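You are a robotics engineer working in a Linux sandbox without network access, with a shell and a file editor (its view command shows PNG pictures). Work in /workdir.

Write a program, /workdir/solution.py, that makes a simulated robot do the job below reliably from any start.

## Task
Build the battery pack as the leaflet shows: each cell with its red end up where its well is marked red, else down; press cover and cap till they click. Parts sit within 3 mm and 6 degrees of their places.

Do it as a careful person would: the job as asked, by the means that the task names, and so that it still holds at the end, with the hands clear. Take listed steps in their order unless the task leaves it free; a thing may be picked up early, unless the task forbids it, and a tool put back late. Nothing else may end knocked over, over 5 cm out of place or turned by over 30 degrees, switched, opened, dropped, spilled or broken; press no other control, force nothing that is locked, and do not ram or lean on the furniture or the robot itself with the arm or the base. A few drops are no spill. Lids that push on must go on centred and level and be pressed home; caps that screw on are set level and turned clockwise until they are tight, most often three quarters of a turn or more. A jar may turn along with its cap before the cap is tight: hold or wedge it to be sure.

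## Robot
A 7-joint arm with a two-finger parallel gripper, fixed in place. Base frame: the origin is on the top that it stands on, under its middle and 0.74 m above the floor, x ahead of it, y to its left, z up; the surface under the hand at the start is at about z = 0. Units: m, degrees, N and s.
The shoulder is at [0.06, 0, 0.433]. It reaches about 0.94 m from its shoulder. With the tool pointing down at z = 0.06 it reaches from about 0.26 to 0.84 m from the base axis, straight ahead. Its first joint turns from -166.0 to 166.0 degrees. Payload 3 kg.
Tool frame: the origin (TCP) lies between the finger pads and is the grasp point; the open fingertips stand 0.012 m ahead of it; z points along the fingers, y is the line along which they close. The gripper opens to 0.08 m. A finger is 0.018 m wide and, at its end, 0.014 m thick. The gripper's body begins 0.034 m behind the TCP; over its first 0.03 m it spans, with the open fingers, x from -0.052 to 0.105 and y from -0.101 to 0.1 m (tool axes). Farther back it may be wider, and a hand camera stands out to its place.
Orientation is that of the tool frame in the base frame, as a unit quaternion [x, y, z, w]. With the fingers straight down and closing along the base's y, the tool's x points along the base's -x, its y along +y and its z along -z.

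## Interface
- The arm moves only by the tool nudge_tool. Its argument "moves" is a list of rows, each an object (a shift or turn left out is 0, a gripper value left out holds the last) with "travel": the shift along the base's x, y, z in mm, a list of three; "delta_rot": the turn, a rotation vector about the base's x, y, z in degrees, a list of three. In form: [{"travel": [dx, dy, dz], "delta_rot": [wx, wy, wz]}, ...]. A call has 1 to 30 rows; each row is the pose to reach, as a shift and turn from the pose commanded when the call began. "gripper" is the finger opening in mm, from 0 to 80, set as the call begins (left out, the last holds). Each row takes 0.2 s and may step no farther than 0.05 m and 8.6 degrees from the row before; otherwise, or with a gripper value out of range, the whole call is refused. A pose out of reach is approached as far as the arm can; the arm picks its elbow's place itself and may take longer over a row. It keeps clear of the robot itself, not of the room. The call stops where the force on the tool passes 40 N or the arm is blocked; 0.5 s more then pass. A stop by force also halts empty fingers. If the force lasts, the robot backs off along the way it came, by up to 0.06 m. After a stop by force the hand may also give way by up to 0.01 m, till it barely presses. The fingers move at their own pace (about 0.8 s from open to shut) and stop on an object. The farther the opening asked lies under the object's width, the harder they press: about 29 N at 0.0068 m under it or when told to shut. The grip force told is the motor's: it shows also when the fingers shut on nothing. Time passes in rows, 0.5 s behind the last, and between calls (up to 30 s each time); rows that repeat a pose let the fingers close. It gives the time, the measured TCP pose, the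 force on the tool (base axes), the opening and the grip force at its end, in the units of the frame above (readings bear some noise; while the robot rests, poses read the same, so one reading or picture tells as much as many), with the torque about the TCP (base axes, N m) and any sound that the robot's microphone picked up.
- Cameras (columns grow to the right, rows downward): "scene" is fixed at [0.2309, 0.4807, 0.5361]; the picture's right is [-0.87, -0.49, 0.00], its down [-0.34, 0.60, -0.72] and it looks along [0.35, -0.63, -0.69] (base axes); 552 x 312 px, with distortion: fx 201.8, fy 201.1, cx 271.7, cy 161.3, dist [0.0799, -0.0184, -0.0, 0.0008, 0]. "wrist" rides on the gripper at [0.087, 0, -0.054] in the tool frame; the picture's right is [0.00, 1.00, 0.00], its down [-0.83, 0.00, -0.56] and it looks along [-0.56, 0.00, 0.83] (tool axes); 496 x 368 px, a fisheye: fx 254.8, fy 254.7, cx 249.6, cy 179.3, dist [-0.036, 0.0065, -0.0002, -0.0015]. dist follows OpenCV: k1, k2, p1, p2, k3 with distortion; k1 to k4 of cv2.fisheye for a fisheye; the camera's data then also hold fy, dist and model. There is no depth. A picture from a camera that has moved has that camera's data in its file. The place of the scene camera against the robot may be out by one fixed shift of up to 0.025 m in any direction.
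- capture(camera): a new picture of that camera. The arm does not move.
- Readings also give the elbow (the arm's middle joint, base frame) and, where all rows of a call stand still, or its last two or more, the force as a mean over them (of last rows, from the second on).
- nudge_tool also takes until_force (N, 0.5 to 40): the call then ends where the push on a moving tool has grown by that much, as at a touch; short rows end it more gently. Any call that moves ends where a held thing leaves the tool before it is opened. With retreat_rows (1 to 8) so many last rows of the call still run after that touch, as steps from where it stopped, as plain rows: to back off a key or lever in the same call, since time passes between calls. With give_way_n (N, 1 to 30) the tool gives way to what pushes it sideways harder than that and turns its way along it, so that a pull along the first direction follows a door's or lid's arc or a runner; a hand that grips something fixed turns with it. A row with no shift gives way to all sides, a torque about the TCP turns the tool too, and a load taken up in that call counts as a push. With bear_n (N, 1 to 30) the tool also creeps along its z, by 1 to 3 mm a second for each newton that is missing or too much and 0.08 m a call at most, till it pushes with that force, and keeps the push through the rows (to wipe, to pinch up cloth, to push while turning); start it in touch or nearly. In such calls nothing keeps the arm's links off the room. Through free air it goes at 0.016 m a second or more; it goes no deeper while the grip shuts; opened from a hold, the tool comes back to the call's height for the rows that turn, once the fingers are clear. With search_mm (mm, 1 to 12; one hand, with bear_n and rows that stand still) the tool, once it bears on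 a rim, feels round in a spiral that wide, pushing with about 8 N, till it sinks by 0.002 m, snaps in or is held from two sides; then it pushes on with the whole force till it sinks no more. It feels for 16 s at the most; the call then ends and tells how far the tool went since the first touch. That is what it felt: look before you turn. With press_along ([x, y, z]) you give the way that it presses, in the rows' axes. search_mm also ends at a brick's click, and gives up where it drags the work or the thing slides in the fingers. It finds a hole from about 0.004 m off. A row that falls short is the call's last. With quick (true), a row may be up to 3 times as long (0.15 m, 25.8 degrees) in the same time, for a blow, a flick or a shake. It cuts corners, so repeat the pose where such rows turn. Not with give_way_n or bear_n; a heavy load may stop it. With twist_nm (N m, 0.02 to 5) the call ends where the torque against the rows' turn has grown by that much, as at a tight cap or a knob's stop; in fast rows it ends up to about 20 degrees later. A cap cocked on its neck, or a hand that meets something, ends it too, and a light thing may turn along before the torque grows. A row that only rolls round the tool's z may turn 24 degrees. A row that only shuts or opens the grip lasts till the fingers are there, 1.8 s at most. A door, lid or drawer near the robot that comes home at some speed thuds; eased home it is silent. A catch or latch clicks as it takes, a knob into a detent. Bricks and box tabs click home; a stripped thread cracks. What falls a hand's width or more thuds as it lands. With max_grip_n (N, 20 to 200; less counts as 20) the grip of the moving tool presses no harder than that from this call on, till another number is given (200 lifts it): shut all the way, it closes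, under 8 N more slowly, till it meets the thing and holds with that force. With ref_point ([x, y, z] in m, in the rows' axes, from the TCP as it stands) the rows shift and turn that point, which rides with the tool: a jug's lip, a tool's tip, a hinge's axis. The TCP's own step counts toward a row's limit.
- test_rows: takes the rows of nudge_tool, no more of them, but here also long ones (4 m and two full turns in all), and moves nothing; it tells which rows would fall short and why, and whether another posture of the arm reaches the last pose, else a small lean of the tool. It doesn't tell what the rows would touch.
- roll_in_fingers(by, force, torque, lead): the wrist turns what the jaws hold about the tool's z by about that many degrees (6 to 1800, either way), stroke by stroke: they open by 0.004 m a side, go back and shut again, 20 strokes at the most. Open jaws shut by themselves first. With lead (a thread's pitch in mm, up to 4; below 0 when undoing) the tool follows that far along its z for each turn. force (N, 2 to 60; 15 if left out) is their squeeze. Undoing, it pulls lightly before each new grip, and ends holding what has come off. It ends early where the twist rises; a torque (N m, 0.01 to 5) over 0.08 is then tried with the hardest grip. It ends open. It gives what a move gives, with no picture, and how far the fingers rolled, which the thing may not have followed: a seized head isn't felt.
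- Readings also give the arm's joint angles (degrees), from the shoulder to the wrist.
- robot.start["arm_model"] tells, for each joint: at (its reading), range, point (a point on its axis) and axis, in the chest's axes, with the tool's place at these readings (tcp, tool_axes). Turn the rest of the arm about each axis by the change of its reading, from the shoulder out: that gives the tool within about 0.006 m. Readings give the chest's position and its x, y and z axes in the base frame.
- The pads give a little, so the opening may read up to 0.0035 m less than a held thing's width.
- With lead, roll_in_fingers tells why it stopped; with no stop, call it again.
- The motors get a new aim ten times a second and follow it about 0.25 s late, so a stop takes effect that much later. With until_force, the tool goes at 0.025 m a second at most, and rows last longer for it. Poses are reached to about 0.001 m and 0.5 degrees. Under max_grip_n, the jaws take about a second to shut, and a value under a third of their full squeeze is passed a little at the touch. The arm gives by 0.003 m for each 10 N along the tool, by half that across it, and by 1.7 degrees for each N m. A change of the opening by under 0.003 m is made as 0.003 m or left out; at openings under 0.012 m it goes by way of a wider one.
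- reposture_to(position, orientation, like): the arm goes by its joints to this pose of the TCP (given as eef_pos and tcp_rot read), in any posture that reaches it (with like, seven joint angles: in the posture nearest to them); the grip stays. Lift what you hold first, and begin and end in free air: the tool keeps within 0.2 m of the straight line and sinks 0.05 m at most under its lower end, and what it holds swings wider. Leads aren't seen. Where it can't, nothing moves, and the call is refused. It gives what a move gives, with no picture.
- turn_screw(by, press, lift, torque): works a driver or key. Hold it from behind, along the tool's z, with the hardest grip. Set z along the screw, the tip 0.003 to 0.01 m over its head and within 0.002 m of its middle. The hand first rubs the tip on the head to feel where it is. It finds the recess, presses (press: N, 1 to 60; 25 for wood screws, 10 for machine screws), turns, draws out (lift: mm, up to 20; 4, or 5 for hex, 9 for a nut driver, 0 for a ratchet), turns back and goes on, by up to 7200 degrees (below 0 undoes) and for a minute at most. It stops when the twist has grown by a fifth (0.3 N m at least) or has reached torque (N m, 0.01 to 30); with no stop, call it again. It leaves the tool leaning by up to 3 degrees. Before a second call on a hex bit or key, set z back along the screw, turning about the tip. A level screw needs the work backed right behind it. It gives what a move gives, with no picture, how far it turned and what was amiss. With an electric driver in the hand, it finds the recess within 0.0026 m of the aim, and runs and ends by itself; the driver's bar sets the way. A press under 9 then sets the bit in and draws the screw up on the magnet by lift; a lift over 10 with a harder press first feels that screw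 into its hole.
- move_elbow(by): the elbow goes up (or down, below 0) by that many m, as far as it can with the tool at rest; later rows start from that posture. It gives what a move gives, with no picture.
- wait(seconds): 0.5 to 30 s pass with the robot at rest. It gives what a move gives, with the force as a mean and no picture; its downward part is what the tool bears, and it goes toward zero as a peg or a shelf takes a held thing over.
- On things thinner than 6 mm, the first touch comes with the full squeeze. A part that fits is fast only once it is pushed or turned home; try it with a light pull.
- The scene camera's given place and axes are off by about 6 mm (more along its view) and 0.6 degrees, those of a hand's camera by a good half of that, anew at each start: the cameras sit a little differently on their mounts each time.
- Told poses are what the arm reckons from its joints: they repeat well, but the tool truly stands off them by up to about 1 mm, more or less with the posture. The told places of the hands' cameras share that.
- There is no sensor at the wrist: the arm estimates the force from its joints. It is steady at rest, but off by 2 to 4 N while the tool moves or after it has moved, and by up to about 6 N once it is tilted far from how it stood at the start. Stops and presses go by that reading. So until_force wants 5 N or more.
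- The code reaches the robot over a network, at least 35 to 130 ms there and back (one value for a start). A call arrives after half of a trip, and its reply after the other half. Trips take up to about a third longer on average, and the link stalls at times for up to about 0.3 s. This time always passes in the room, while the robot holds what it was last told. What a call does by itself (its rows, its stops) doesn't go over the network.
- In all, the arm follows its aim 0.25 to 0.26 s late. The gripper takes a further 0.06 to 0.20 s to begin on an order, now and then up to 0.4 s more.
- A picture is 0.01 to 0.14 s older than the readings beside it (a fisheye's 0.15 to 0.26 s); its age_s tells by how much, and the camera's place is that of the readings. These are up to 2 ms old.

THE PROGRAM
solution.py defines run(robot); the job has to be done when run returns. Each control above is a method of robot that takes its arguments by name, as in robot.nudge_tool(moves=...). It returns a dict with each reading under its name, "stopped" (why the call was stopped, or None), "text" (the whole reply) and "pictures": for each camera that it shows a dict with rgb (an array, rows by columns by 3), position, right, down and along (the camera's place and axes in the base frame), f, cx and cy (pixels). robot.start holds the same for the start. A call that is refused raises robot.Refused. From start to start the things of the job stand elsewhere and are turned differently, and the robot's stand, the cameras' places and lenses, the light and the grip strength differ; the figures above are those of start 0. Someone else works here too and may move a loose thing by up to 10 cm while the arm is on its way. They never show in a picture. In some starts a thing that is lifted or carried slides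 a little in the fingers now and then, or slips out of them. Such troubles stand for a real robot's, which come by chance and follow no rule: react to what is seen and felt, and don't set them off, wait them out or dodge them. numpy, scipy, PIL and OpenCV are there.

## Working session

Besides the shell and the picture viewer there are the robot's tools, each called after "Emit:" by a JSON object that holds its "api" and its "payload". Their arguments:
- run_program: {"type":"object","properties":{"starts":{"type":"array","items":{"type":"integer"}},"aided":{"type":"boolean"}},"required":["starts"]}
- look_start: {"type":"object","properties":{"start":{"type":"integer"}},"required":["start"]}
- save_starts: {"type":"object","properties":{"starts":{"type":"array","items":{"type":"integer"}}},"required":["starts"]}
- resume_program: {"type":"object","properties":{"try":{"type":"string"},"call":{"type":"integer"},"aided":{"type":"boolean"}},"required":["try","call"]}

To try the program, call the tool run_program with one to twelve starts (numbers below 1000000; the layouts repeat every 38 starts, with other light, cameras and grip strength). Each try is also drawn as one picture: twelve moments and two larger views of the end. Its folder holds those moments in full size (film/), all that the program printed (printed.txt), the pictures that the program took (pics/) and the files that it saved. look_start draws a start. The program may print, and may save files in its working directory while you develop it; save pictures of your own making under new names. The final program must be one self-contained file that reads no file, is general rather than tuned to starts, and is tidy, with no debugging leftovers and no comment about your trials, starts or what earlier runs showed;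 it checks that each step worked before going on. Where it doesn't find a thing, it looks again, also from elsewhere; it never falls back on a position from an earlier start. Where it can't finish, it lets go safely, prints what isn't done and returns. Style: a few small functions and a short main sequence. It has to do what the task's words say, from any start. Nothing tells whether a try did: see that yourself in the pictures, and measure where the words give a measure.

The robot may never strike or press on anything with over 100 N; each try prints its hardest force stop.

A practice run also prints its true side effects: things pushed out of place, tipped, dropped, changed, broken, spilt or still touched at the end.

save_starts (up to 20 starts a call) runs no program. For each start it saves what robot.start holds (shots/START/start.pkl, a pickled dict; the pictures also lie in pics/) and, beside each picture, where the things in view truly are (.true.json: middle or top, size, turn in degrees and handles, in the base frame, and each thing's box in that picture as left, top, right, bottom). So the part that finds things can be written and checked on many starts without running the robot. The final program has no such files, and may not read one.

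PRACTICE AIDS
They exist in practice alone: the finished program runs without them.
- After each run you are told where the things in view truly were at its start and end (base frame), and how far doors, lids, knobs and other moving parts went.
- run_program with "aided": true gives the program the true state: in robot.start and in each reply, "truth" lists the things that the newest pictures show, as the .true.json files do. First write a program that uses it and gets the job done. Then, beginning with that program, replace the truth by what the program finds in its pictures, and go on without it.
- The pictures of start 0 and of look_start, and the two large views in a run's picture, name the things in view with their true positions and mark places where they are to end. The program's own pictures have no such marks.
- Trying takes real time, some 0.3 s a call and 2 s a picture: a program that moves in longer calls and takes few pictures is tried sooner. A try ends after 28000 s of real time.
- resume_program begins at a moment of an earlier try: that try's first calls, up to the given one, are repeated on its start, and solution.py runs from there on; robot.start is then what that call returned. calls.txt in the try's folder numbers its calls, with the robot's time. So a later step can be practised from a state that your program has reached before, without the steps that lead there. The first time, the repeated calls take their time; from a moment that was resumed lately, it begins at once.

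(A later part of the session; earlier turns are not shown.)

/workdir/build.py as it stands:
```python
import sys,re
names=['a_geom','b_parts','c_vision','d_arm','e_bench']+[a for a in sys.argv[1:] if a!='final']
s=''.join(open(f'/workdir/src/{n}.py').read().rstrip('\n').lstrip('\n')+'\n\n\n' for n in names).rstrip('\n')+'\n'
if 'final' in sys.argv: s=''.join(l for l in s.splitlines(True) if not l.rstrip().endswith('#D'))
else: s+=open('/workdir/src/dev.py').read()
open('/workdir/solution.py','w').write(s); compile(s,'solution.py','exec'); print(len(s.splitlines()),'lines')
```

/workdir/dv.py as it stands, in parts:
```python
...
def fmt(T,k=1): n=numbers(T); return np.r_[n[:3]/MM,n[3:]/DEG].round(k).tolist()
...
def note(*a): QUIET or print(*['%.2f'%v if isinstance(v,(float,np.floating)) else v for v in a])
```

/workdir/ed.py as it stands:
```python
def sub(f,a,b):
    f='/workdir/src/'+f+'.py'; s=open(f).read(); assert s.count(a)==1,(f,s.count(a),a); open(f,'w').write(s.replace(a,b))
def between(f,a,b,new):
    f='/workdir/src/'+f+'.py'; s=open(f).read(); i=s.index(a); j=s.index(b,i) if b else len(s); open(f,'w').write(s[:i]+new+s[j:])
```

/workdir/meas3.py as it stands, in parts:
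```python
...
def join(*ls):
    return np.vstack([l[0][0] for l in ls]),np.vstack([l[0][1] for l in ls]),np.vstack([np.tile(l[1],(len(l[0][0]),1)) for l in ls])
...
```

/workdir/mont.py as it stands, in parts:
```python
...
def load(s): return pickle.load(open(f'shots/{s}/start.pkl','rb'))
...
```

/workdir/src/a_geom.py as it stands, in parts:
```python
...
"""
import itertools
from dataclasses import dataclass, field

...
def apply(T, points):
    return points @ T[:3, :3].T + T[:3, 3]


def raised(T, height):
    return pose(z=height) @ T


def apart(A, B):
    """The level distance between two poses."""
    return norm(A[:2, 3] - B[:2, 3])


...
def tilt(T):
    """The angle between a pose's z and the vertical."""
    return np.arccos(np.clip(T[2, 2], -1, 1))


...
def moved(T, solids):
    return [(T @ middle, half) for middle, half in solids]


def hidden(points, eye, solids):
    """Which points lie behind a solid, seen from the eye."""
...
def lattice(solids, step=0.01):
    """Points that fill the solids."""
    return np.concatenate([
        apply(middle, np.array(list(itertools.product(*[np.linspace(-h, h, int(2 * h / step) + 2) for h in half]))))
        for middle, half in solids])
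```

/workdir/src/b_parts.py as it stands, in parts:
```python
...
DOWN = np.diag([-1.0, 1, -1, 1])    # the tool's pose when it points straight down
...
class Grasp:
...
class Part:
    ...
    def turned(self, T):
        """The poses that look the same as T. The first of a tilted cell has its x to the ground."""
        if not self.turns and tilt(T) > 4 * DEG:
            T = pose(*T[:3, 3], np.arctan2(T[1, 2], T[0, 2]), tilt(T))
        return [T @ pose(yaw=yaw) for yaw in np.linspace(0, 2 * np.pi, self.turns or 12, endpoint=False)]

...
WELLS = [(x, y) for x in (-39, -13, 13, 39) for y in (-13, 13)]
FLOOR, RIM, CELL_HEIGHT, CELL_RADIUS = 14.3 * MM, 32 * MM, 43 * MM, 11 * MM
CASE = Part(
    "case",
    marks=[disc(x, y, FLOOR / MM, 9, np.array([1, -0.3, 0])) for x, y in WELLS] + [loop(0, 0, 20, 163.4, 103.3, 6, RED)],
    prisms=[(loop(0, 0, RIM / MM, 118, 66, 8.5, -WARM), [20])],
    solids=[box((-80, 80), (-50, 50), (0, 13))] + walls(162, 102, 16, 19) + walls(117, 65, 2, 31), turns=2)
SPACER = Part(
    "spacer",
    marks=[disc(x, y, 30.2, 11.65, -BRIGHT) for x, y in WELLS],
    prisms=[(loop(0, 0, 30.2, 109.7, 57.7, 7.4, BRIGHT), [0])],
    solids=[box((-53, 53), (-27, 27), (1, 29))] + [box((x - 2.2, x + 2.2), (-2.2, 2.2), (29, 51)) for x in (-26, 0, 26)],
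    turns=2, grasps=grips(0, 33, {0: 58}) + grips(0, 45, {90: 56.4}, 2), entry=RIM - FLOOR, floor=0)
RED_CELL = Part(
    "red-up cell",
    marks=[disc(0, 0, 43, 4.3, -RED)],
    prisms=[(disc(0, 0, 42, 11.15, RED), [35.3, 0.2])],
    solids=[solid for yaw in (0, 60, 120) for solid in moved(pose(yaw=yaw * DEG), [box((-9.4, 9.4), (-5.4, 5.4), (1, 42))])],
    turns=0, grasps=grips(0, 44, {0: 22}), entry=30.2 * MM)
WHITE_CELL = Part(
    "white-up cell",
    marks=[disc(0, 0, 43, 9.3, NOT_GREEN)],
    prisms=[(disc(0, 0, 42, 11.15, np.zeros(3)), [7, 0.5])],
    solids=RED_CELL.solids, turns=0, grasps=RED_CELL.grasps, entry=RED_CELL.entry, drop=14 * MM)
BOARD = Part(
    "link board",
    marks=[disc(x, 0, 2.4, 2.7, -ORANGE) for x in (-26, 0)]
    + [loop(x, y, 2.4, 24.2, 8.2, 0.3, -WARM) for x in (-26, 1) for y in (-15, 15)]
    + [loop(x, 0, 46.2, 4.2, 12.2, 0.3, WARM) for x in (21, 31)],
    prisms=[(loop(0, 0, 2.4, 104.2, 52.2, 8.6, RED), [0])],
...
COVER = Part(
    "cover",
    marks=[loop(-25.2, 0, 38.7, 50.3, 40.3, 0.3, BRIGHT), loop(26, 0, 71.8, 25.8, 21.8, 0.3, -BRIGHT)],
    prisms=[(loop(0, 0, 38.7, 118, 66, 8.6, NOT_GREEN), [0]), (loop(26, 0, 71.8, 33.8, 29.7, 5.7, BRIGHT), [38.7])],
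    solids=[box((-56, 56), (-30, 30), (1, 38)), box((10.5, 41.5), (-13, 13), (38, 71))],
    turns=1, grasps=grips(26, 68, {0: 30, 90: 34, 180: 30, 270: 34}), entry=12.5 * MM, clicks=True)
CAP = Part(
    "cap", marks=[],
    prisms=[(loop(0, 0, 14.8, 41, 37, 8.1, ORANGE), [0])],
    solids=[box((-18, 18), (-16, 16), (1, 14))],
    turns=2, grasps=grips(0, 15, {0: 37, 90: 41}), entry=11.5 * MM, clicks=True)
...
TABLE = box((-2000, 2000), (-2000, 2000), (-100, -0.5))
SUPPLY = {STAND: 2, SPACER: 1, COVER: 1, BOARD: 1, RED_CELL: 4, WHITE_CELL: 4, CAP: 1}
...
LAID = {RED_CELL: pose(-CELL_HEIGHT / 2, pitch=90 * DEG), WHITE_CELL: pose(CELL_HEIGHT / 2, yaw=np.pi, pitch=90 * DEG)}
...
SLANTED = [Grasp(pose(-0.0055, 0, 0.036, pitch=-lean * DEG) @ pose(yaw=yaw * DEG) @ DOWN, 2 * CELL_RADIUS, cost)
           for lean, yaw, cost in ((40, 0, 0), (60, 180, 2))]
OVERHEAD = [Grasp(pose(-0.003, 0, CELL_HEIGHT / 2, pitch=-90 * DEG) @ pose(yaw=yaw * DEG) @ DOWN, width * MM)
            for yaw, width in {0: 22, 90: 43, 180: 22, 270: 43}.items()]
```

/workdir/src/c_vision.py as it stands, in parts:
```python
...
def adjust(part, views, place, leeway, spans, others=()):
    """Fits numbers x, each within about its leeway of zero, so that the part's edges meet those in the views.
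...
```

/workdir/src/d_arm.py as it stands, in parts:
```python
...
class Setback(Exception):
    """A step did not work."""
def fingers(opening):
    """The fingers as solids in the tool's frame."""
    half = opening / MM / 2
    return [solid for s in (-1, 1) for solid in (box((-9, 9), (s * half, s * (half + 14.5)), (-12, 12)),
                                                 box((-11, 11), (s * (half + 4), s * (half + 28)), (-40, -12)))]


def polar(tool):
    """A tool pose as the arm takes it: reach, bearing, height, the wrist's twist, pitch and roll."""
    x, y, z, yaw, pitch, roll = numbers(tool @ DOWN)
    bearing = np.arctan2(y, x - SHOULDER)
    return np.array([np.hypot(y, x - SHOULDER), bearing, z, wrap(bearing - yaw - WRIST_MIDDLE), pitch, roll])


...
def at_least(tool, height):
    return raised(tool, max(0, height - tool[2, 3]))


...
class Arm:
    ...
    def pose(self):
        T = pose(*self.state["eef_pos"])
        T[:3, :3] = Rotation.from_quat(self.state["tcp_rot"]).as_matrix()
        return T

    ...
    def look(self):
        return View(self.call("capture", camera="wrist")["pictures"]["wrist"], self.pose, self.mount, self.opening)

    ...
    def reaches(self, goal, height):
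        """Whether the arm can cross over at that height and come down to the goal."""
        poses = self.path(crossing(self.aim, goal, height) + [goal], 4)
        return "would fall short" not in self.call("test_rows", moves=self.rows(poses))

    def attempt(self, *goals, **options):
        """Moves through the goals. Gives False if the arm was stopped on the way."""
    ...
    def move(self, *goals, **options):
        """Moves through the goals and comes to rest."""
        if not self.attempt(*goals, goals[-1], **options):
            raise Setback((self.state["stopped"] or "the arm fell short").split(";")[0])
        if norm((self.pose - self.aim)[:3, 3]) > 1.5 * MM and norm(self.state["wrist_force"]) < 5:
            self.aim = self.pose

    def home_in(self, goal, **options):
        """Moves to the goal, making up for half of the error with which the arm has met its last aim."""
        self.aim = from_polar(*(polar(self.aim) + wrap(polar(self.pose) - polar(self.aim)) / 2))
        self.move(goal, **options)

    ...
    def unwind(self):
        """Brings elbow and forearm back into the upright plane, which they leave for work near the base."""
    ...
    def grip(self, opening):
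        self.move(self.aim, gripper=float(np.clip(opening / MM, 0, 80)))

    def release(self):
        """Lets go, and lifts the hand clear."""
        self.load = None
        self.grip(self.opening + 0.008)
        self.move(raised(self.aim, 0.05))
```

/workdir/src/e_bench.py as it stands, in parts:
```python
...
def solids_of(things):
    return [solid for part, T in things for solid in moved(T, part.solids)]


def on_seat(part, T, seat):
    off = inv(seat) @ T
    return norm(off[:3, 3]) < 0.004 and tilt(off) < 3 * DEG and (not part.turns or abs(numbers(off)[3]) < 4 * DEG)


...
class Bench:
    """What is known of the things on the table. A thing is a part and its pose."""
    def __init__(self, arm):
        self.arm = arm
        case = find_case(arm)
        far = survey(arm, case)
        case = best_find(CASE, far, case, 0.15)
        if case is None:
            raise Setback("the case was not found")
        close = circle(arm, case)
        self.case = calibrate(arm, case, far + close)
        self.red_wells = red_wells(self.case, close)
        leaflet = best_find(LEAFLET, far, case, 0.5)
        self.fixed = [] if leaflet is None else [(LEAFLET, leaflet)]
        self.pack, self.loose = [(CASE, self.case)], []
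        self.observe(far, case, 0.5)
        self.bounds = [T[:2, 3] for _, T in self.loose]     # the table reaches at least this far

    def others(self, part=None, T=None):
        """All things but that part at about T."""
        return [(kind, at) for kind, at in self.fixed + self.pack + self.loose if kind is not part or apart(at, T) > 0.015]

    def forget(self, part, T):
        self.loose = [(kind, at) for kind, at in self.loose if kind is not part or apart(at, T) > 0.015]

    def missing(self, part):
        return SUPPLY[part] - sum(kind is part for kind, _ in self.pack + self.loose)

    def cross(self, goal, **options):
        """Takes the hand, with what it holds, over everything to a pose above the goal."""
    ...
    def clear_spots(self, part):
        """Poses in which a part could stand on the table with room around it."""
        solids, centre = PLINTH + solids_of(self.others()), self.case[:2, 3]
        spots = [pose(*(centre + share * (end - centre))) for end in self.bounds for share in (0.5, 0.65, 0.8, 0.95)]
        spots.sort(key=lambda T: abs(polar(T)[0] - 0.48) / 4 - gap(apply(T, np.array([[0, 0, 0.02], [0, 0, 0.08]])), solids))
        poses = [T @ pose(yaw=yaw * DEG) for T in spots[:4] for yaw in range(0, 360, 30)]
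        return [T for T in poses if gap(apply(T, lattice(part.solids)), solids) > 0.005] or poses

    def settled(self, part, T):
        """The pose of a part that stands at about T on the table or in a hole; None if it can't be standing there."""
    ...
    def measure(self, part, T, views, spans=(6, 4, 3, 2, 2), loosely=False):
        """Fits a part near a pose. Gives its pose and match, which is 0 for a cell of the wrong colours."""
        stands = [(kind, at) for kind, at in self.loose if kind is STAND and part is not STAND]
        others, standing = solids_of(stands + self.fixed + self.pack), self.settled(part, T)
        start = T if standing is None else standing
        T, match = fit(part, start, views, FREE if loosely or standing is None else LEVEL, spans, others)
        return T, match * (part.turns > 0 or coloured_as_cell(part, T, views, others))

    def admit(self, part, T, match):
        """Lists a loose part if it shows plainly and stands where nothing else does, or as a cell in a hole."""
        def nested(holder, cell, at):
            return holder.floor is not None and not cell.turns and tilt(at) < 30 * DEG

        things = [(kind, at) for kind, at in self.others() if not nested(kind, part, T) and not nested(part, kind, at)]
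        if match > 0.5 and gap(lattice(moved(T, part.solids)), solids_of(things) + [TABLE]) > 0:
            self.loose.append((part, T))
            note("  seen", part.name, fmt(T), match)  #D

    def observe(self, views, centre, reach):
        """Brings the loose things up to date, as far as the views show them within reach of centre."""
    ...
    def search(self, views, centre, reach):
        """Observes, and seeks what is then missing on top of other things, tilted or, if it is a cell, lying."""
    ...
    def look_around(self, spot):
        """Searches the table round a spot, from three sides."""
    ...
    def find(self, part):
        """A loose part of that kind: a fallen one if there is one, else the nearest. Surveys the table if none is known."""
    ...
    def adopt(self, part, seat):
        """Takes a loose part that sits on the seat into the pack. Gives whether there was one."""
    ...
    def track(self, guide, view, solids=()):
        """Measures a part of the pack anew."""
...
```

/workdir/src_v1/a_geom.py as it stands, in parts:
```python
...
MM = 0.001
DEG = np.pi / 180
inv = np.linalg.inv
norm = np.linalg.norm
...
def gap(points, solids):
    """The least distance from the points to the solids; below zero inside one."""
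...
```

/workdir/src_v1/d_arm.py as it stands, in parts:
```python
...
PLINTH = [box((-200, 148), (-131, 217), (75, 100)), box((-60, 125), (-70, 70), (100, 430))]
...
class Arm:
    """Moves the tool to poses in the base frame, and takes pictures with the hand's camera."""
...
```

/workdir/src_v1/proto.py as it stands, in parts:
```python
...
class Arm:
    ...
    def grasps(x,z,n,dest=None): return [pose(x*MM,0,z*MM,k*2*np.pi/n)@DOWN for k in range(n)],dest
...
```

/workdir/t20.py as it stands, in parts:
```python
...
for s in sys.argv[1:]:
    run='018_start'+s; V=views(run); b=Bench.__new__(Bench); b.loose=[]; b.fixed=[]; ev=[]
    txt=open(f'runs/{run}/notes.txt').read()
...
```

```bash
cd /workdir; cat > src/f_job.py <<'E'
# ---------------------------------------------------------------- taking a part

HAND_POINTS = lattice(HAND, 0.012)


def strain(tool, opening, solids):
    """How much a tool pose is to be avoided: for want of room, for its lean, or for the wrist's twist."""
    solids = [(middle, half) for middle, half in solids if apart(middle, tool) < 0.16 + norm(half)]
    body, tips = (gap(apply(tool, points), solids) for points in (HAND_POINTS, lattice(fingers(opening), 0.004)))
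    twist = polar(tool)[3]
    return (4 * max(0, 1 - body / 0.012) ** 2 + 4 * max(0, 1 - tips / 0.0025) ** 2
            + tilt(tool @ DOWN) / (20 * DEG) + 0.2 * abs(twist) + (twist / (140 * DEG)) ** 16)


def plan(arm, bench, part, T, grasps, seats, limit=25):
    """The easiest way to take a part from T to one of some seats: the grasp, T turned to suit it, and the seat."""
    def taking(tool, grasp):
        eye = (raised(tool, 0.02) @ arm.mount)[:3, 3]
        return (grasp.cost + strain(tool, grasp.width + 0.016, solids) + 6 * hidden(corners, eye, PLINTH).mean()
                + 1.5 * sum(norm(tool - tried) < 0.05 for tried in arm.tried))

    solids, corners = [TABLE] + PLINTH + solids_of(bench.others(part, T)), apply(T, lattice(part.solids, 1))
    starts = part.turned(T)
    take = np.array([[taking(start @ grasp.tool, grasp) for start in starts] for grasp in grasps])
    put = np.array([[strain(raised(seat, part.drop) @ grasp.tool, grasp.width + 0.004, solids) for seat in seats]
                    for grasp in grasps])
    arm.unwind()
    while (costs := take.min(1) + put.min(1)).min() < limit:
        best = costs.argmin()
        grasp, start, seat = grasps[best], take[best].argmin(), put[best].argmin()
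        if not arm.reaches(starts[start] @ grasp.tool, 0.15):
            take[best, start] = np.inf
        elif not arm.reaches(seats[seat] @ grasp.tool, 0.17):
            put[best, seat] = np.inf
        else:
            note("  plan", part.name, fmt(starts[start]), "grasp", fmt(grasp.tool @ DOWN), "cost", take[best, start], put[best, seat], "unreached", np.isinf(take).sum(), np.isinf(put).sum(), "twists", np.round([polar(P @ grasp.tool)[3] / DEG for P in (starts[start], seats[seat])]))  #D
            return grasp, starts[start], seats[seat]
    raise Setback(f"the hand can't get at the {part.name}")


def approach(arm, bench, part, T, grasp):
    """Brings the open hand close over a part, and sees that it is still there, with room round it. Gives its pose."""
    def crowding():
        return strain(T @ grasp.tool, grasp.width + 0.016, solids_of(bench.others(part, T)))

    planned = crowding()
    bench.cross(raised(T @ grasp.tool, 0.08), gripper=min(80, grasp.width / MM + 18))
    bench.observe([arm.look()], T, 0.16)
    T = bench.recall(part, T)
    if crowding() > planned + 3:
        raise Setback(f"something is in the way of the {part.name}")
    arm.move(raised(T @ grasp.tool, 0.022), until_force=10)
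    seen, match = bench.measure(part, T, [arm.look()])
    note("  near", fmt(seen), match)  #D
    if match < 0.4 or apart(seen, T) > 0.005:
        raise Setback(f"the {part.name} is not where it was seen")
    return seen


def pick(arm, bench, part, T, grasp):
    """Grips a part, and measures how it lies in the fingers."""
    bench.doubted.append(T)
    T = approach(arm, bench, part, T, grasp)
    tool = T @ grasp.tool
    arm.tried.append(tool)
    if not arm.attempt(tool, tool, until_force=8) and arm.pose[2, 3] > tool[2, 3] + 0.003:
        raise Setback(f"the hand met something over the {part.name}")
    arm.grip(0)
    if abs(arm.opening - grasp.width) > 0.004:
        arm.grip(max(arm.opening, grasp.width) + 0.012)
        raise Setback(f"the {part.name} was not gripped")
    seen, match = bench.measure(part, T, [arm.look()], (4, 3, 2, 2))
    note("  gripped", fmt(inv(grasp.tool) @ inv(seen) @ arm.pose), match)  #D
    bench.doubted.pop()
    bench.forget(part, T)
    arm.load, arm.held = part, inv(arm.pose) @ (seen if match > 0.4 else T)


def check_hold(arm, bench):
    """Sees whether the held part has slid or turned between the pads, and notes how it lies now. Gives the view."""
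    def slid(x):
        return pose(x[0], x[3], x[1], 0, x[2]) @ arm.held

    view = arm.look()
    (_, before), (x, after) = (
        adjust(arm.load, [view], lambda x, _: inv(arm.mount) @ slid(x), leeway, spans, solids_of(bench.pack))
        for leeway, spans in (([2e-5, 2e-5, 5e-4, 5e-4], (2, 2)), ([0.01, 0.01, 0.2, 5e-4], (16, 12, 8, 6, 4, 3, 2, 2))))
    note("  in hand", np.round(x / [MM, MM, DEG, MM], 1), before, after, "SLID" if after > before + 0.15 else "")  #D
    if after > before + 0.15:
        arm.held = slid(x)
    return view


# ---------------------------------------------------------------- placing a part

def set_down(arm, bench, spot):
    """Puts the held part on the table."""
    bench.cross(spot @ inv(arm.held))
    check_hold(arm, bench)
    arm.move(raised(spot @ inv(arm.held), 0.008), until_force=10)
    arm.attempt(raised(arm.aim, -0.02), until_force=6)
    part = arm.load
    arm.release()
    bench.loose.append((part, spot))
    bench.observe([arm.look()], spot, 0.1)


def stand_up(arm, bench, part, T):
    """Stands a lying cell on a clear spot. If the hand has no room to slant, it only lays the cell where there is."""
    spots = bench.clear_spots(part)
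    try:
        grasp, T, spot = plan(arm, bench, part, T, SLANTED, spots, 11)
    except Setback:
        solids = PLINTH + solids_of(bench.others(part, T))
        spots = sorted((raised(spot, CELL_RADIUS) @ LAID[part] for spot in spots),
                       key=lambda spot: strain(spot @ SLANTED[0].tool, 0.04, solids))
        grasp, T, spot = plan(arm, bench, part, T, OVERHEAD, spots[:8])
    pick(arm, bench, part, T, grasp)
    set_down(arm, bench, spot)


def enter(arm, bench, seat):
    """Feels for the way in by light touches, each where it is likeliest after the misses so far."""
    part, spots = arm.load, np.mgrid[-3:3.1:0.25, -3:3.1:0.25].reshape(2, -1).T * MM
    prior = odds = np.exp(-norm(spots @ arm.pose[:2, :3] / [1.4 * MM, 0.8 * MM, 1.4 * MM], axis=1) ** 2)
    for touch in range(1, 31):
        held = arm.held
        goal = pose(*spots[odds.argmax()], part.entry) @ seat @ inv(held)
        arm.home_in(raised(goal, 0.0025))
        sank = arm.attempt(raised(goal, -0.005), until_force=6) or arm.pose[2, 3] < goal[2, 3] - 0.003
        note("  peck", spots[odds.argmax()] / MM, ((arm.pose @ held - seat)[:3, 3] / MM).round(1), sank)  #D
        odds = odds * (1 - 0.9 * np.exp(-(norm(spots - (arm.pose @ held - seat)[:2, 3], axis=1) / (0.8 * MM)) ** 4))
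        if (sank and part.turns) or touch % 5 == 0:
            check_hold(arm, bench)
        if sank and tilt(arm.pose @ arm.held) < 2 * DEG:
            return
        if sank or arm.held is not held:
            odds = prior
            arm.move(raised(arm.aim, 0.012))
    raise Setback(f"the {part.name} did not go in")


def press(arm, clicks):
    """Pushes straight down until there has been a click more than that."""
    for force in (12, 20, 30, 30):
        if arm.clicks == clicks:
            arm.attempt(*[arm.aim] * 8, bear_n=force, press_along=[0, 0, -1])
    if arm.clicks == clicks:
        raise Setback(f"the {arm.load.name} did not click")


def insert(arm, bench, guide, offset):
    """Lowers the held part onto its seat, which lies at an offset from a part of the pack, and sees where it is then."""
    part, clicks = arm.load, arm.clicks
    bench.cross(bench.seat(guide, offset) @ inv(arm.held))
    view = check_hold(arm, bench)
    bench.track(guide, view, moved(view.tool @ arm.held, part.solids))
    seat = bench.seat(guide, offset)
    arm.move(raised(seat @ inv(arm.held), part.entry + 0.007), until_force=10)
    enter(arm, bench, seat)
    arm.attempt(raised(arm.aim, (seat @ inv(arm.held) - arm.aim)[2, 3] + part.drop - MM), until_force=6)
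    note("  lowered", fmt(inv(seat) @ arm.pose @ arm.held))  #D
    if part.clicks:
        press(arm, clicks)
    arm.release()
    view = arm.look()
    T, match = bench.measure(part, seat, [view])
    note("  seated", fmt(inv(seat) @ T), match)  #D
    if match < 0.4 or not on_seat(part, T, seat):
        raise Setback(f"the {part.name} is not in its place")
    bench.loose.append((part, T))
    bench.track(guide, view, moved(T, part.solids))


# ---------------------------------------------------------------- the job

def put_aside(arm, bench):
    """Lifts the hand, and sets down what it holds."""
    arm.move(raised(arm.aim, 0.04))
    if arm.load:
        part, grasp = arm.load, Grasp(inv(arm.held), arm.opening)
        set_down(arm, bench, plan(arm, bench, part, arm.pose @ arm.held, [grasp], bench.clear_spots(part))[2])


def advance(arm, bench, part, guide, offset):
    """Takes a part of that kind a step nearer to its seat: a lying cell is stood up, anything else is put in."""
    T = bench.find(part)
    if not part.turns and tilt(T) > 35 * DEG:
        stand_up(arm, bench, part, T)
    else:
        grasp, T, seat = plan(arm, bench, part, T, part.grasps, part.turned(bench.seat(guide, offset)))
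        pick(arm, bench, part, T, grasp)
        insert(arm, bench, guide, inv(bench.seat(guide, pose())) @ seat)


def install(arm, bench, part, guide, offsets):
    """Fills the seats that lie at some offsets from a part of the pack. After a setback, it looks again and goes on."""
    trouble, arm.tried, clicks = None, [], arm.clicks
    for _ in range(len(offsets) + 14):
        try:
            if trouble is not None:
                put_aside(arm, bench)
                bench.look_around(trouble)
                trouble = None
            if not part.clicks or arm.clicks > clicks:
                offsets = [offset for offset in offsets if not bench.adopt(part, bench.seat(guide, offset))]
            if not offsets:
                return
            note("==", part.name, fmt(offsets[0])[:3])  #D
            advance(arm, bench, part, guide, offsets[0])
        except Setback as setback:
            note("SETBACK", setback, fmt(arm.pose))  #D
            print(f"Trying again, as {setback}.")
            trouble = arm.pose if trouble is None else trouble
    raise Setback(f"the {part.name} could not be put in")


def steps(red_wells):
    """The leaflet's steps: a kind of part, the part that guides it, and its seats as seen from that part."""
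    wells = {RED_CELL: red_wells, WHITE_CELL: [well for well in WELLS if well not in red_wells]}
    return [(SPACER, CASE, [pose(z=FLOOR)]),
            *((cell, SPACER, [pose(x * MM, y * MM) for x, y in wells[cell]]) for cell in wells),
            (BOARD, SPACER, [pose(z=CELL_HEIGHT)]),
            (COVER, SPACER, [pose(z=RIM - FLOOR)]),
            (CAP, COVER, [pose(0.026, 0, 0.0605)])]


def run(robot):
    arm, bench = Arm(robot), None
    try:
        bench = Bench(arm)
        for step in steps(bench.red_wells):
            install(arm, bench, *step)
        print("The battery pack is built.")
    except Setback as setback:
        built = [part for part, _ in bench.pack] if bench else []
        left = [part.name for part, count in SUPPLY.items() if part.grasps and built.count(part) < count]
        print(f"Stopped, as {setback}. Still to be put in: {', '.join(left)}.")
        with contextlib.suppress(Setback):
            put_aside(arm, bench)
    with contextlib.suppress(Setback):
        arm.move(at_least(arm.aim, 0.22))
E
python - <<'E'
from ed import *
sub('a_geom','import itertools\n','import contextlib\nimport itertools\n')
sub('e_bench','''        if match > 0.5 and gap(''','''        doubt = 0 if self.settled(part, T) is not None else sum(apart(T, at) < 0.015 for at in self.doubted)
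        if match > 0.5 + 0.08 * doubt and gap(''')
sub('e_bench','''        self.pack, self.loose = [(CASE, self.case)], []
''','''        self.pack, self.loose = [(CASE, self.case)], []
        self.doubted = []                                   # poses at which a part was sought in vain
''')
sub('e_bench','''    def missing(self''','''    def recall(self, part, T):
        """Where the part that was at T has last been seen, if that is close by."""
        for kind, at in self.loose:
            if kind is part and apart(at, T) < 0.012:
                return pose(*(at - T)[:3, 3]) @ T
        raise Setback(f"the {part.name} is no longer where it was")

    def missing(self''')
E
sed -i 's/b.loose=\[\]; b.fixed=\[\]; ev/b.loose=[]; b.fixed=[]; b.doubted=[]; ev/' t20.py; python build.py f_job
```

```text
1078 lines
```

Emit:
{"api": "run_program", "payload": {"starts": [11,9,12,13], "aided": true}}

```text
start 11: the program ran to its end; ended at 358 s after 279 calls; force stops 0; side effects: none; picture: runs/020_start11/film.png
truly, at the start (base frame, m): cell spacer middle [0.228, 0.383, 0.026], turned 111.0 degrees; battery cell middle [0.302, 0.061, 0.022], turned -29.0 degrees; battery cell middle [0.373, 0.127, 0.027], turned 169.0 degrees; battery cell middle [0.634, 0.405, 0.022], turned 67.0 degrees; battery cell middle [0.415, 0.063, 0.027], turned 169.0 degrees; battery cell middle [0.576, 0.14, 0.027], turned 173.0 degrees; battery cell middle [0.732, 0.246, 0.022], turned 100.0 degrees; battery cell middle [0.583, 0.194, 0.027], turned 173.0 degrees; battery cell middle [0.73, 0.331, 0.022], turned -70.0 degrees; link board middle [0.467, 0.383, 0.023], turned 33.0 degrees; battery cover middle [0.638, 0.307, 0.036], turned 2.0 degrees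; terminal cap middle [0.225, 0.261, 0.008], turned 38.0 degrees; battery pack leaflet middle [0.46, 0.574, 0.133], turned 0.0 degrees; battery case middle [0.463, 0.25, 0.021], turned 0.0 degrees; cell stand middle [0.394, 0.095, 0.009], turned -11.0 degrees
truly, at the end (base frame, m): battery cover middle [0.46, 0.249, 0.068], turned 0.0 degrees; terminal cap middle [0.486, 0.249, 0.1], turned 179.0 degrees; battery case middle [0.462, 0.249, 0.021], turned 0.0 degrees; cell stand middle [0.606, 0.164, 0.009], turned -7.0 degrees; cell stand middle [0.394, 0.095, 0.009], turned -11.0 degrees; battery pack leaflet middle [0.46, 0.574, 0.133], turned 0.0 degrees; upper drill shell middle [0.853, 0.27, 0.015], turned 0.0 degrees
The battery pack is built.

start 9: the program ran to its end; ended at 355 s after 284 calls; force stops 0; side effects: none; picture: runs/020_start9/film.png
truly, at the start (base frame, m): cell spacer middle [0.141, 0.338, 0.026], turned -40.0 degrees; battery cell middle [0.304, 0.051, 0.022], turned 50.0 degrees; battery cell middle [0.177, 0.207, 0.027], turned -162.0 degrees; battery cell middle [0.522, 0.299, 0.022], turned -162.0 degrees; battery cell middle [0.245, 0.172, 0.027], turned -162.0 degrees; battery cell middle [0.524, 0.095, 0.027], turned 169.0 degrees; battery cell middle [0.63, -0.044, 0.022], turned 153.0 degrees; battery cell middle [0.534, 0.148, 0.027], turned 169.0 degrees; battery cell middle [0.679, 0.159, 0.022], turned -125.0 degrees; link board middle [0.442, 0.336, 0.023], turned 116.0 degrees; battery cover middle [0.633, 0.245, 0.036], turned -11.0 degrees; terminal cap middle [0.398, 0.083, 0.008], turned 124.0 degrees; cell stand middle [0.211, 0.19, 0.009], turned 18.0 degrees; battery pack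 leaflet middle [0.47, 0.524, 0.133], turned -1.0 degrees; battery case middle [0.413, 0.2, 0.021], turned 0.0 degrees
truly, at the end (base frame, m): battery cover middle [0.411, 0.199, 0.068], turned 0.0 degrees; terminal cap middle [0.437, 0.199, 0.1], turned -179.0 degrees; battery case middle [0.413, 0.199, 0.021], turned 0.0 degrees; cell stand middle [0.555, 0.116, 0.009], turned -10.0 degrees; cell stand middle [0.211, 0.189, 0.009], turned 19.0 degrees; battery pack leaflet middle [0.47, 0.524, 0.133], turned -1.0 degrees; upper drill shell middle [0.803, 0.22, 0.015], turned 0.0 degrees
The battery pack is built.

start 12: the program ran to its end; ended at 408 s after 313 calls; force stops 0; side effects: none; picture: runs/020_start12/film.png
truly, at the start (base frame, m): cell spacer middle [0.333, 0.324, 0.026], turned -11.0 degrees; battery cell middle [0.276, 0.081, 0.027], turned 152.0 degrees; battery cell middle [0.302, 0.128, 0.027], turned 152.0 degrees; battery cell middle [0.271, 0.236, 0.022], turned -96.0 degrees; battery cell middle [0.324, 0.055, 0.027], turned 152.0 degrees; battery cell middle [0.599, 0.058, 0.027], turned -174.0 degrees; battery cell middle [0.731, 0.213, 0.022], turned 87.0 degrees; battery cell middle [0.594, 0.112, 0.027], turned -174.0 degrees; battery cell middle [0.664, 0.222, 0.022], turned 127.0 degrees; link board middle [0.529, 0.344, 0.023], turned 119.0 degrees; battery cover middle [0.495, 0.064, 0.036], turned -75.0 degrees; terminal cap middle [0.178, 0.336, 0.008], turned -81.0 degrees; cell stand middle [0.623, 0.087, 0.009], turned 6.0 degrees; cell stand middle [0.313, 0.092, 0.009], turned -28.0 degrees; battery case middle [0.463, 0.2, 0.021], turned 0.0 degrees
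truly, at the end (base frame, m): battery cover middle [0.46, 0.199, 0.068], turned 0.0 degrees; terminal cap middle [0.486, 0.199, 0.1], turned 180.0 degrees; battery case middle [0.463, 0.199, 0.021], turned 0.0 degrees; cell stand middle [0.623, 0.087, 0.009], turned 6.0 degrees; cell stand middle [0.313, 0.092, 0.009], turned -28.0 degrees; battery pack leaflet middle [0.46, 0.524, 0.133], turned 0.0 degrees; upper drill shell middle [0.853, 0.22, 0.015], turned 0.0 degrees
Trying again, as the white-up cell slipped from the fingers.
The battery pack is built.

start 13: the program ran to its end; ended at 757 s after 588 calls; force stops 0; side effects: none; picture: runs/020_start13/film.png
truly, at the start (base frame, m): cell spacer middle [0.279, 0.079, 0.026], turned 163.0 degrees; battery cell middle [0.127, -0.209, 0.022], turned 87.0 degrees; battery cell middle [0.223, -0.03, 0.027], turned 131.0 degrees; battery cell middle [0.582, -0.183, 0.022], turned 40.0 degrees; battery cell middle [0.218, -0.106, 0.027], turned 131.0 degrees; battery cell middle [0.332, -0.352, 0.027], turned 150.0 degrees; battery cell middle [0.429, -0.466, 0.022], turned -151.0 degrees; battery cell middle [0.359, -0.305, 0.027], turned 150.0 degrees; battery cell middle [0.575, -0.119, 0.022], turned 93.0 degrees; link board middle [0.467, -0.065, 0.023], turned -153.0 degrees; battery cover middle [0.5, -0.276, 0.036], turned 139.0 degrees; terminal cap middle [0.18, -0.171, 0.008], turned -97.0 degrees; battery pack leaflet middle [0.569, 0.094, 0.133], turned -44.0 degrees; battery case middle [0.362, -0.15, 0.021], turned -45.0 degrees; cell stand middle [0.22, -0.068, 0.009], turned -49.0 degrees
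truly, at the end (base frame, m): link board middle [0.361, -0.151, 0.08], turned -44.0 degrees; battery cover middle [0.361, -0.15, 0.068], turned -45.0 degrees; terminal cap middle [0.127, -0.121, 0.008], turned -99.0 degrees; battery case middle [0.362, -0.151, 0.021], turned -45.0 degrees; cell stand middle [0.368, -0.341, 0.009], turned -30.0 degrees; cell stand middle [0.22, -0.068, 0.009], turned -49.0 degrees; battery pack leaflet middle [0.569, 0.094, 0.133], turned -44.0 degrees; upper drill shell middle [0.653, -0.412, 0.015], turned -45.0 degrees
Trying again, as the hand met something over the red-up cell.
Trying again, as the hand can't get at the cap.
Trying again, as the hand can't get at the cap.
Trying again, as the hand can't get at the cap.
Trying again, as the hand can't get at the cap.
Trying again, as the hand can't get at the cap.
Trying again, as the hand can't get at the cap.
Trying again, as the hand can't get at the cap.
Trying again, as the hand can't get at the cap.
Trying again, as the hand can't get at the cap.
Trying again, as the hand can't get at the cap.
Trying again, as the hand can't get at the cap.
Trying again, as the hand can't get at the cap.
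Trying again, as the hand can't get at the cap.
Trying again, as the hand can't get at the cap.
Trying again, as the hand can't get at the cap.
Stopped, as the cap could not be put in. Still to be put in: cap.
```

```bash
cd /workdir; grep -v "  seen\|sleeve" runs/020_start13/notes.txt | cut -c1-220 | grep -n -B7 -A6 "SETBACK the hand met"; grep "seen cap" runs/020_start13/notes.txt | uniq -f4 | head -20; echo; grep -v "  seen\|sleeve" runs/020_start12/notes.txt | cut -c1-220 | grep -B7 -A22 "SETBACK"; grep -h cpu runs/020*/notes.txt
```

```text
40-[24]   lowered [0.1, -0.3, -0.2, -0.1, 0.1, -0.2]
41-[25]   seated [-0.7, -0.6, -0.0, 0.7, 0.0, 0.0] 0.89
42-[25]   track spacer [0.9, -1.6, 14.3, -0.2] 0.67
43-[25] == red-up cell [13.0, 13.0, 0.0]
44-[25]   plan red-up cell [126.1, -208.7, -0.0, -117.6, 0.0, 0.0] grasp [0.0, 0.0, 44.0, 0.0, 0.0, 0.0] cost 6.55 0.40 unreached 3 0 twists [ 90. -25.]
45-[27]   near [126.9, -208.7, -0.0, -103.5, 0.0, 0.0] 0.87
46-[27]    mv t=161 {'until_force': 8} err [-0.  -0.   9.8]  {'out of reach, approached as far as the arm can': "row 2 (row 2: the arm would meet the robot's body; short by 0.01 m and 6.0 degrees)"} F [-0.9, -1.6, -0.8] w 4
47:[27] SETBACK the hand met something over the red-up cell [126.9, -208.7, 53.8, 70.3, -0.2, -180.0]
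48-[27]    mv t=165 {} err [-27.3  85.9 -35.1]  {'out of reach, approached as far as the arm can': 'row 3 (row 3: joint 5, 6 at its end (1 is at the shoulder); short by 0.01 m and 1.0 degrees)'} F [-1.3, -0.3, -1.4] w 40.20
49-[27]   unwound [-70.4, -6.5, -1.9, 151.9, -0.8, 34.5, 38.3]
50-[30] == red-up cell [13.0, 13.0, 0.0]
51-[30]   plan red-up cell [126.7, -208.5, 0.0, -126.3, 0.0, -0.0] grasp [0.0, 0.0, 44.0, 0.0, 0.0, 0.0] cost 6.80 0.54 unreached 4 1 twists [99. 65.]
52-[32]   near [126.7, -208.9, -0.0, -112.0, 0.0, 0.0] 0.85
53-[32]    mv t=201 {'gripper': 0.0} err [-0.2 -0.1  1. ]   F [-0.5, -1.4, 0.1] w 21.30 27.40
[9]   seen cap [179.1, -170.3, 0.0, 81.9, 0.0, 0.0] 0.72
[26]   seen cap [180.4, -170.5, -0.0, 82.5, 0.0, 0.0] 0.75
[30]   seen cap [126.9, -118.6, 0.0, 81.7, 0.0, 0.0] 0.73
[31]   seen cap [127.1, -120.5, 0.0, 81.1, 0.0, 0.0] 0.90

[50]   seated [0.9, -0.1, -0.0, 0.7, 0.0, 0.0] 0.81
[50]   track spacer [0.0, -2.7, 14.3, 0.1] 0.69
[50] == white-up cell [39.0, 13.0, 0.0]
[50]   plan white-up cell [598.6, 57.4, 5.0, 64.3, 0.0, 0.0] grasp [0.0, 0.0, 44.0, 0.0, 0.0, 0.0] cost 0.05 0.04 unreached 0 0 twists [-13.  10.]
[52]   near [598.5, 57.6, 5.0, 63.6, 0.0, 0.0] 0.79
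[52]    mv t=270 {'gripper': 0.0} err [ 0.2 -0.3  0.3]   F [-2.1, 0.6, 1.6] w 21.20 38.90
[53]   gripped [0.8, 0.0, -0.3, -0.4, -0.1, 0.1] 0.64
[53] SETBACK the white-up cell slipped from the fingers [532.6, 169.5, 129.5, -118.8, 0.1, -179.7]
[56] == white-up cell [39.0, 13.0, 0.0]
[56]   unwound [19.7, -6.5, 0.1, 152.0, 0.1, 34.6, 65.2]
[56]   plan white-up cell [557.4, 140.6, -0.0, 34.6, 0.0, -0.0] grasp [0.0, 0.0, 44.0, 0.0, 0.0, 0.0] cost 0.09 0.04 unreached 0 0 twists [26. 10.]
[58]   near [557.3, 140.9, -0.0, 31.8, 0.0, 0.0] 0.87
[58]    mv t=310 {'gripper': 0.0} err [ 0.1 -0.7 -0.2]   F [-2.8, 0.3, -0.3] w 21.20 39.10
[59]   gripped [0.5, 0.0, 0.2, -2.3, -0.0, 0.4] 0.90
[60]   in hand [ 0.3 -0.1 -0.4  0.1] 0.88 0.88 
[60]   track spacer [-0.0, -2.5, 14.3, 0.2] 0.71
[60]   peck [0. 0.] [-0.5  0.5 24.3] True
[60]   lowered [-0.0, 0.3, 13.0, 0.2, -0.1, 0.0]
[61]   seated [-0.6, 0.5, -0.0, 2.6, 0.0, -0.0] 0.87
[61]   track spacer [-0.3, -2.6, 14.3, 0.2] 0.57
[61] == link board [0.0, 0.0, 43.0]
[61]   plan link board [528.6, 343.9, 0.0, 119.7, 0.0, 0.0] grasp [26.0, 0.0, 42.0, 0.0, 0.0, 0.0] cost 0.16 0.24 unreached 0 0 twists [-36.  70.]
[63]   near [528.8, 344.4, -0.0, 119.4, 0.0, 0.0] 0.90
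[63]    mv t=333 {'gripper': 0.0} err [-0.9  0.3  0.1]   F [-1.0, 0.9, -0.3] w 17.10 39.40
[64]   gripped [-0.4, -0.0, -0.1, -0.0, -0.2, -0.1] 0.89
[65]   in hand [-0.  -0.2  0.5 -0. ] 0.84 0.82 
[65]   track spacer [-0.3, -2.5, 14.3, 0.2] 0.57
[65]   peck [0. 0.] [0.3 0.  2.7] True
[66]   in hand [ 0.  -0.3  0.3 -0. ] 0.81 0.80 
[66]   lowered [0.5, 0.2, -0.2, -0.1, -0.0, -0.1]
[73] cpu 44.31
[79] cpu 49.04
[114] cpu 62.86
[73] cpu 44.06
```

View /workdir/runs/020_start13/film.png

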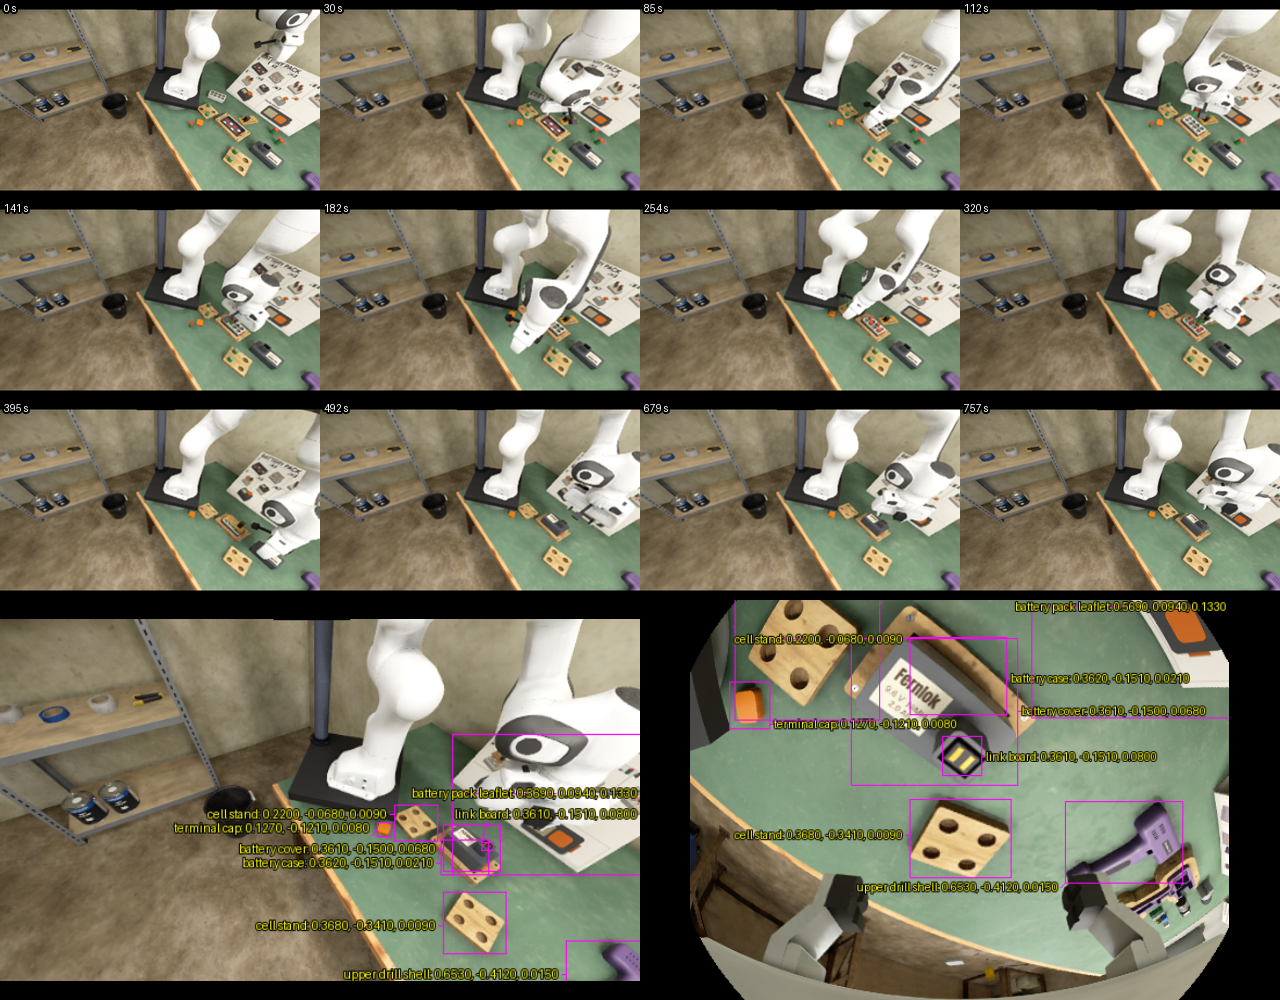

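```bash
cd /workdir; python - <<'E'
from ed import *
between('c_vision','    """Refines a part\'s pose, along','def plan_view','''    """Refines a part's pose. Gives the pose and how well it matches, from 0 to 1."""
    def shifted(x):
        return pose(*x[:3]) @ T @ pose(0, 0, 0, *x[3:])

    leeway = leeway * [1, 1, 1, part.turns > 0, 1, 1]
    x, match = adjust(part, views, lambda x, view: inv(view.camera) @ shifted(x), leeway, spans, others)
    return shifted(x), match


''')
E
python build.py f_job; cat > brief.py <<'E'
import sys,re,glob,numpy as np
for f in sorted(glob.glob(f'runs/{sys.argv[1]}*/notes.txt'),key=lambda f:int(f.split('start')[1].split('/')[0])):
    pk=[]; out=[]; lo={}
    for l in open(f):
        l=l.rstrip()
        if '] ==' in l: pk.append(0)
        if '  peck' in l: pk[-1]+=1
        m=re.search(r'cost (\S+) (\S+) unreached (\d+) (\d+)',l)
        if m and (float(m.group(1))+float(m.group(2))>5 or int(m.group(3))+int(m.group(4))>0): out.append(l)
        if 'SETBACK' in l or 'SLID' in l or 'Traceback' in l or 'Error' in l or 'out of reach' in l or 'thud' in l: out.append(l)
        m=re.search(r'\]\s+(near|gripped|seated|track) .*\] (\S+)$',l)
        if m: lo[m.group(1)]=min(lo.get(m.group(1),1),float(m.group(2)))
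        m=re.search(r'in hand .*\] (\S+) (\S+)',l)
        if m: lo['hand']=min(lo.get('hand',1),float(m.group(1)))
    print(f.split('/')[1],'pecks',''.join(str(p) if p<10 else '(%d)'%p for p in pk),lo,'unwinds',open(f).read().count('unwound'))
    for l in out[:14]: print('     ',re.sub(r'\s+',' ',l)[:190])
E
```

```text
1079 lines
```

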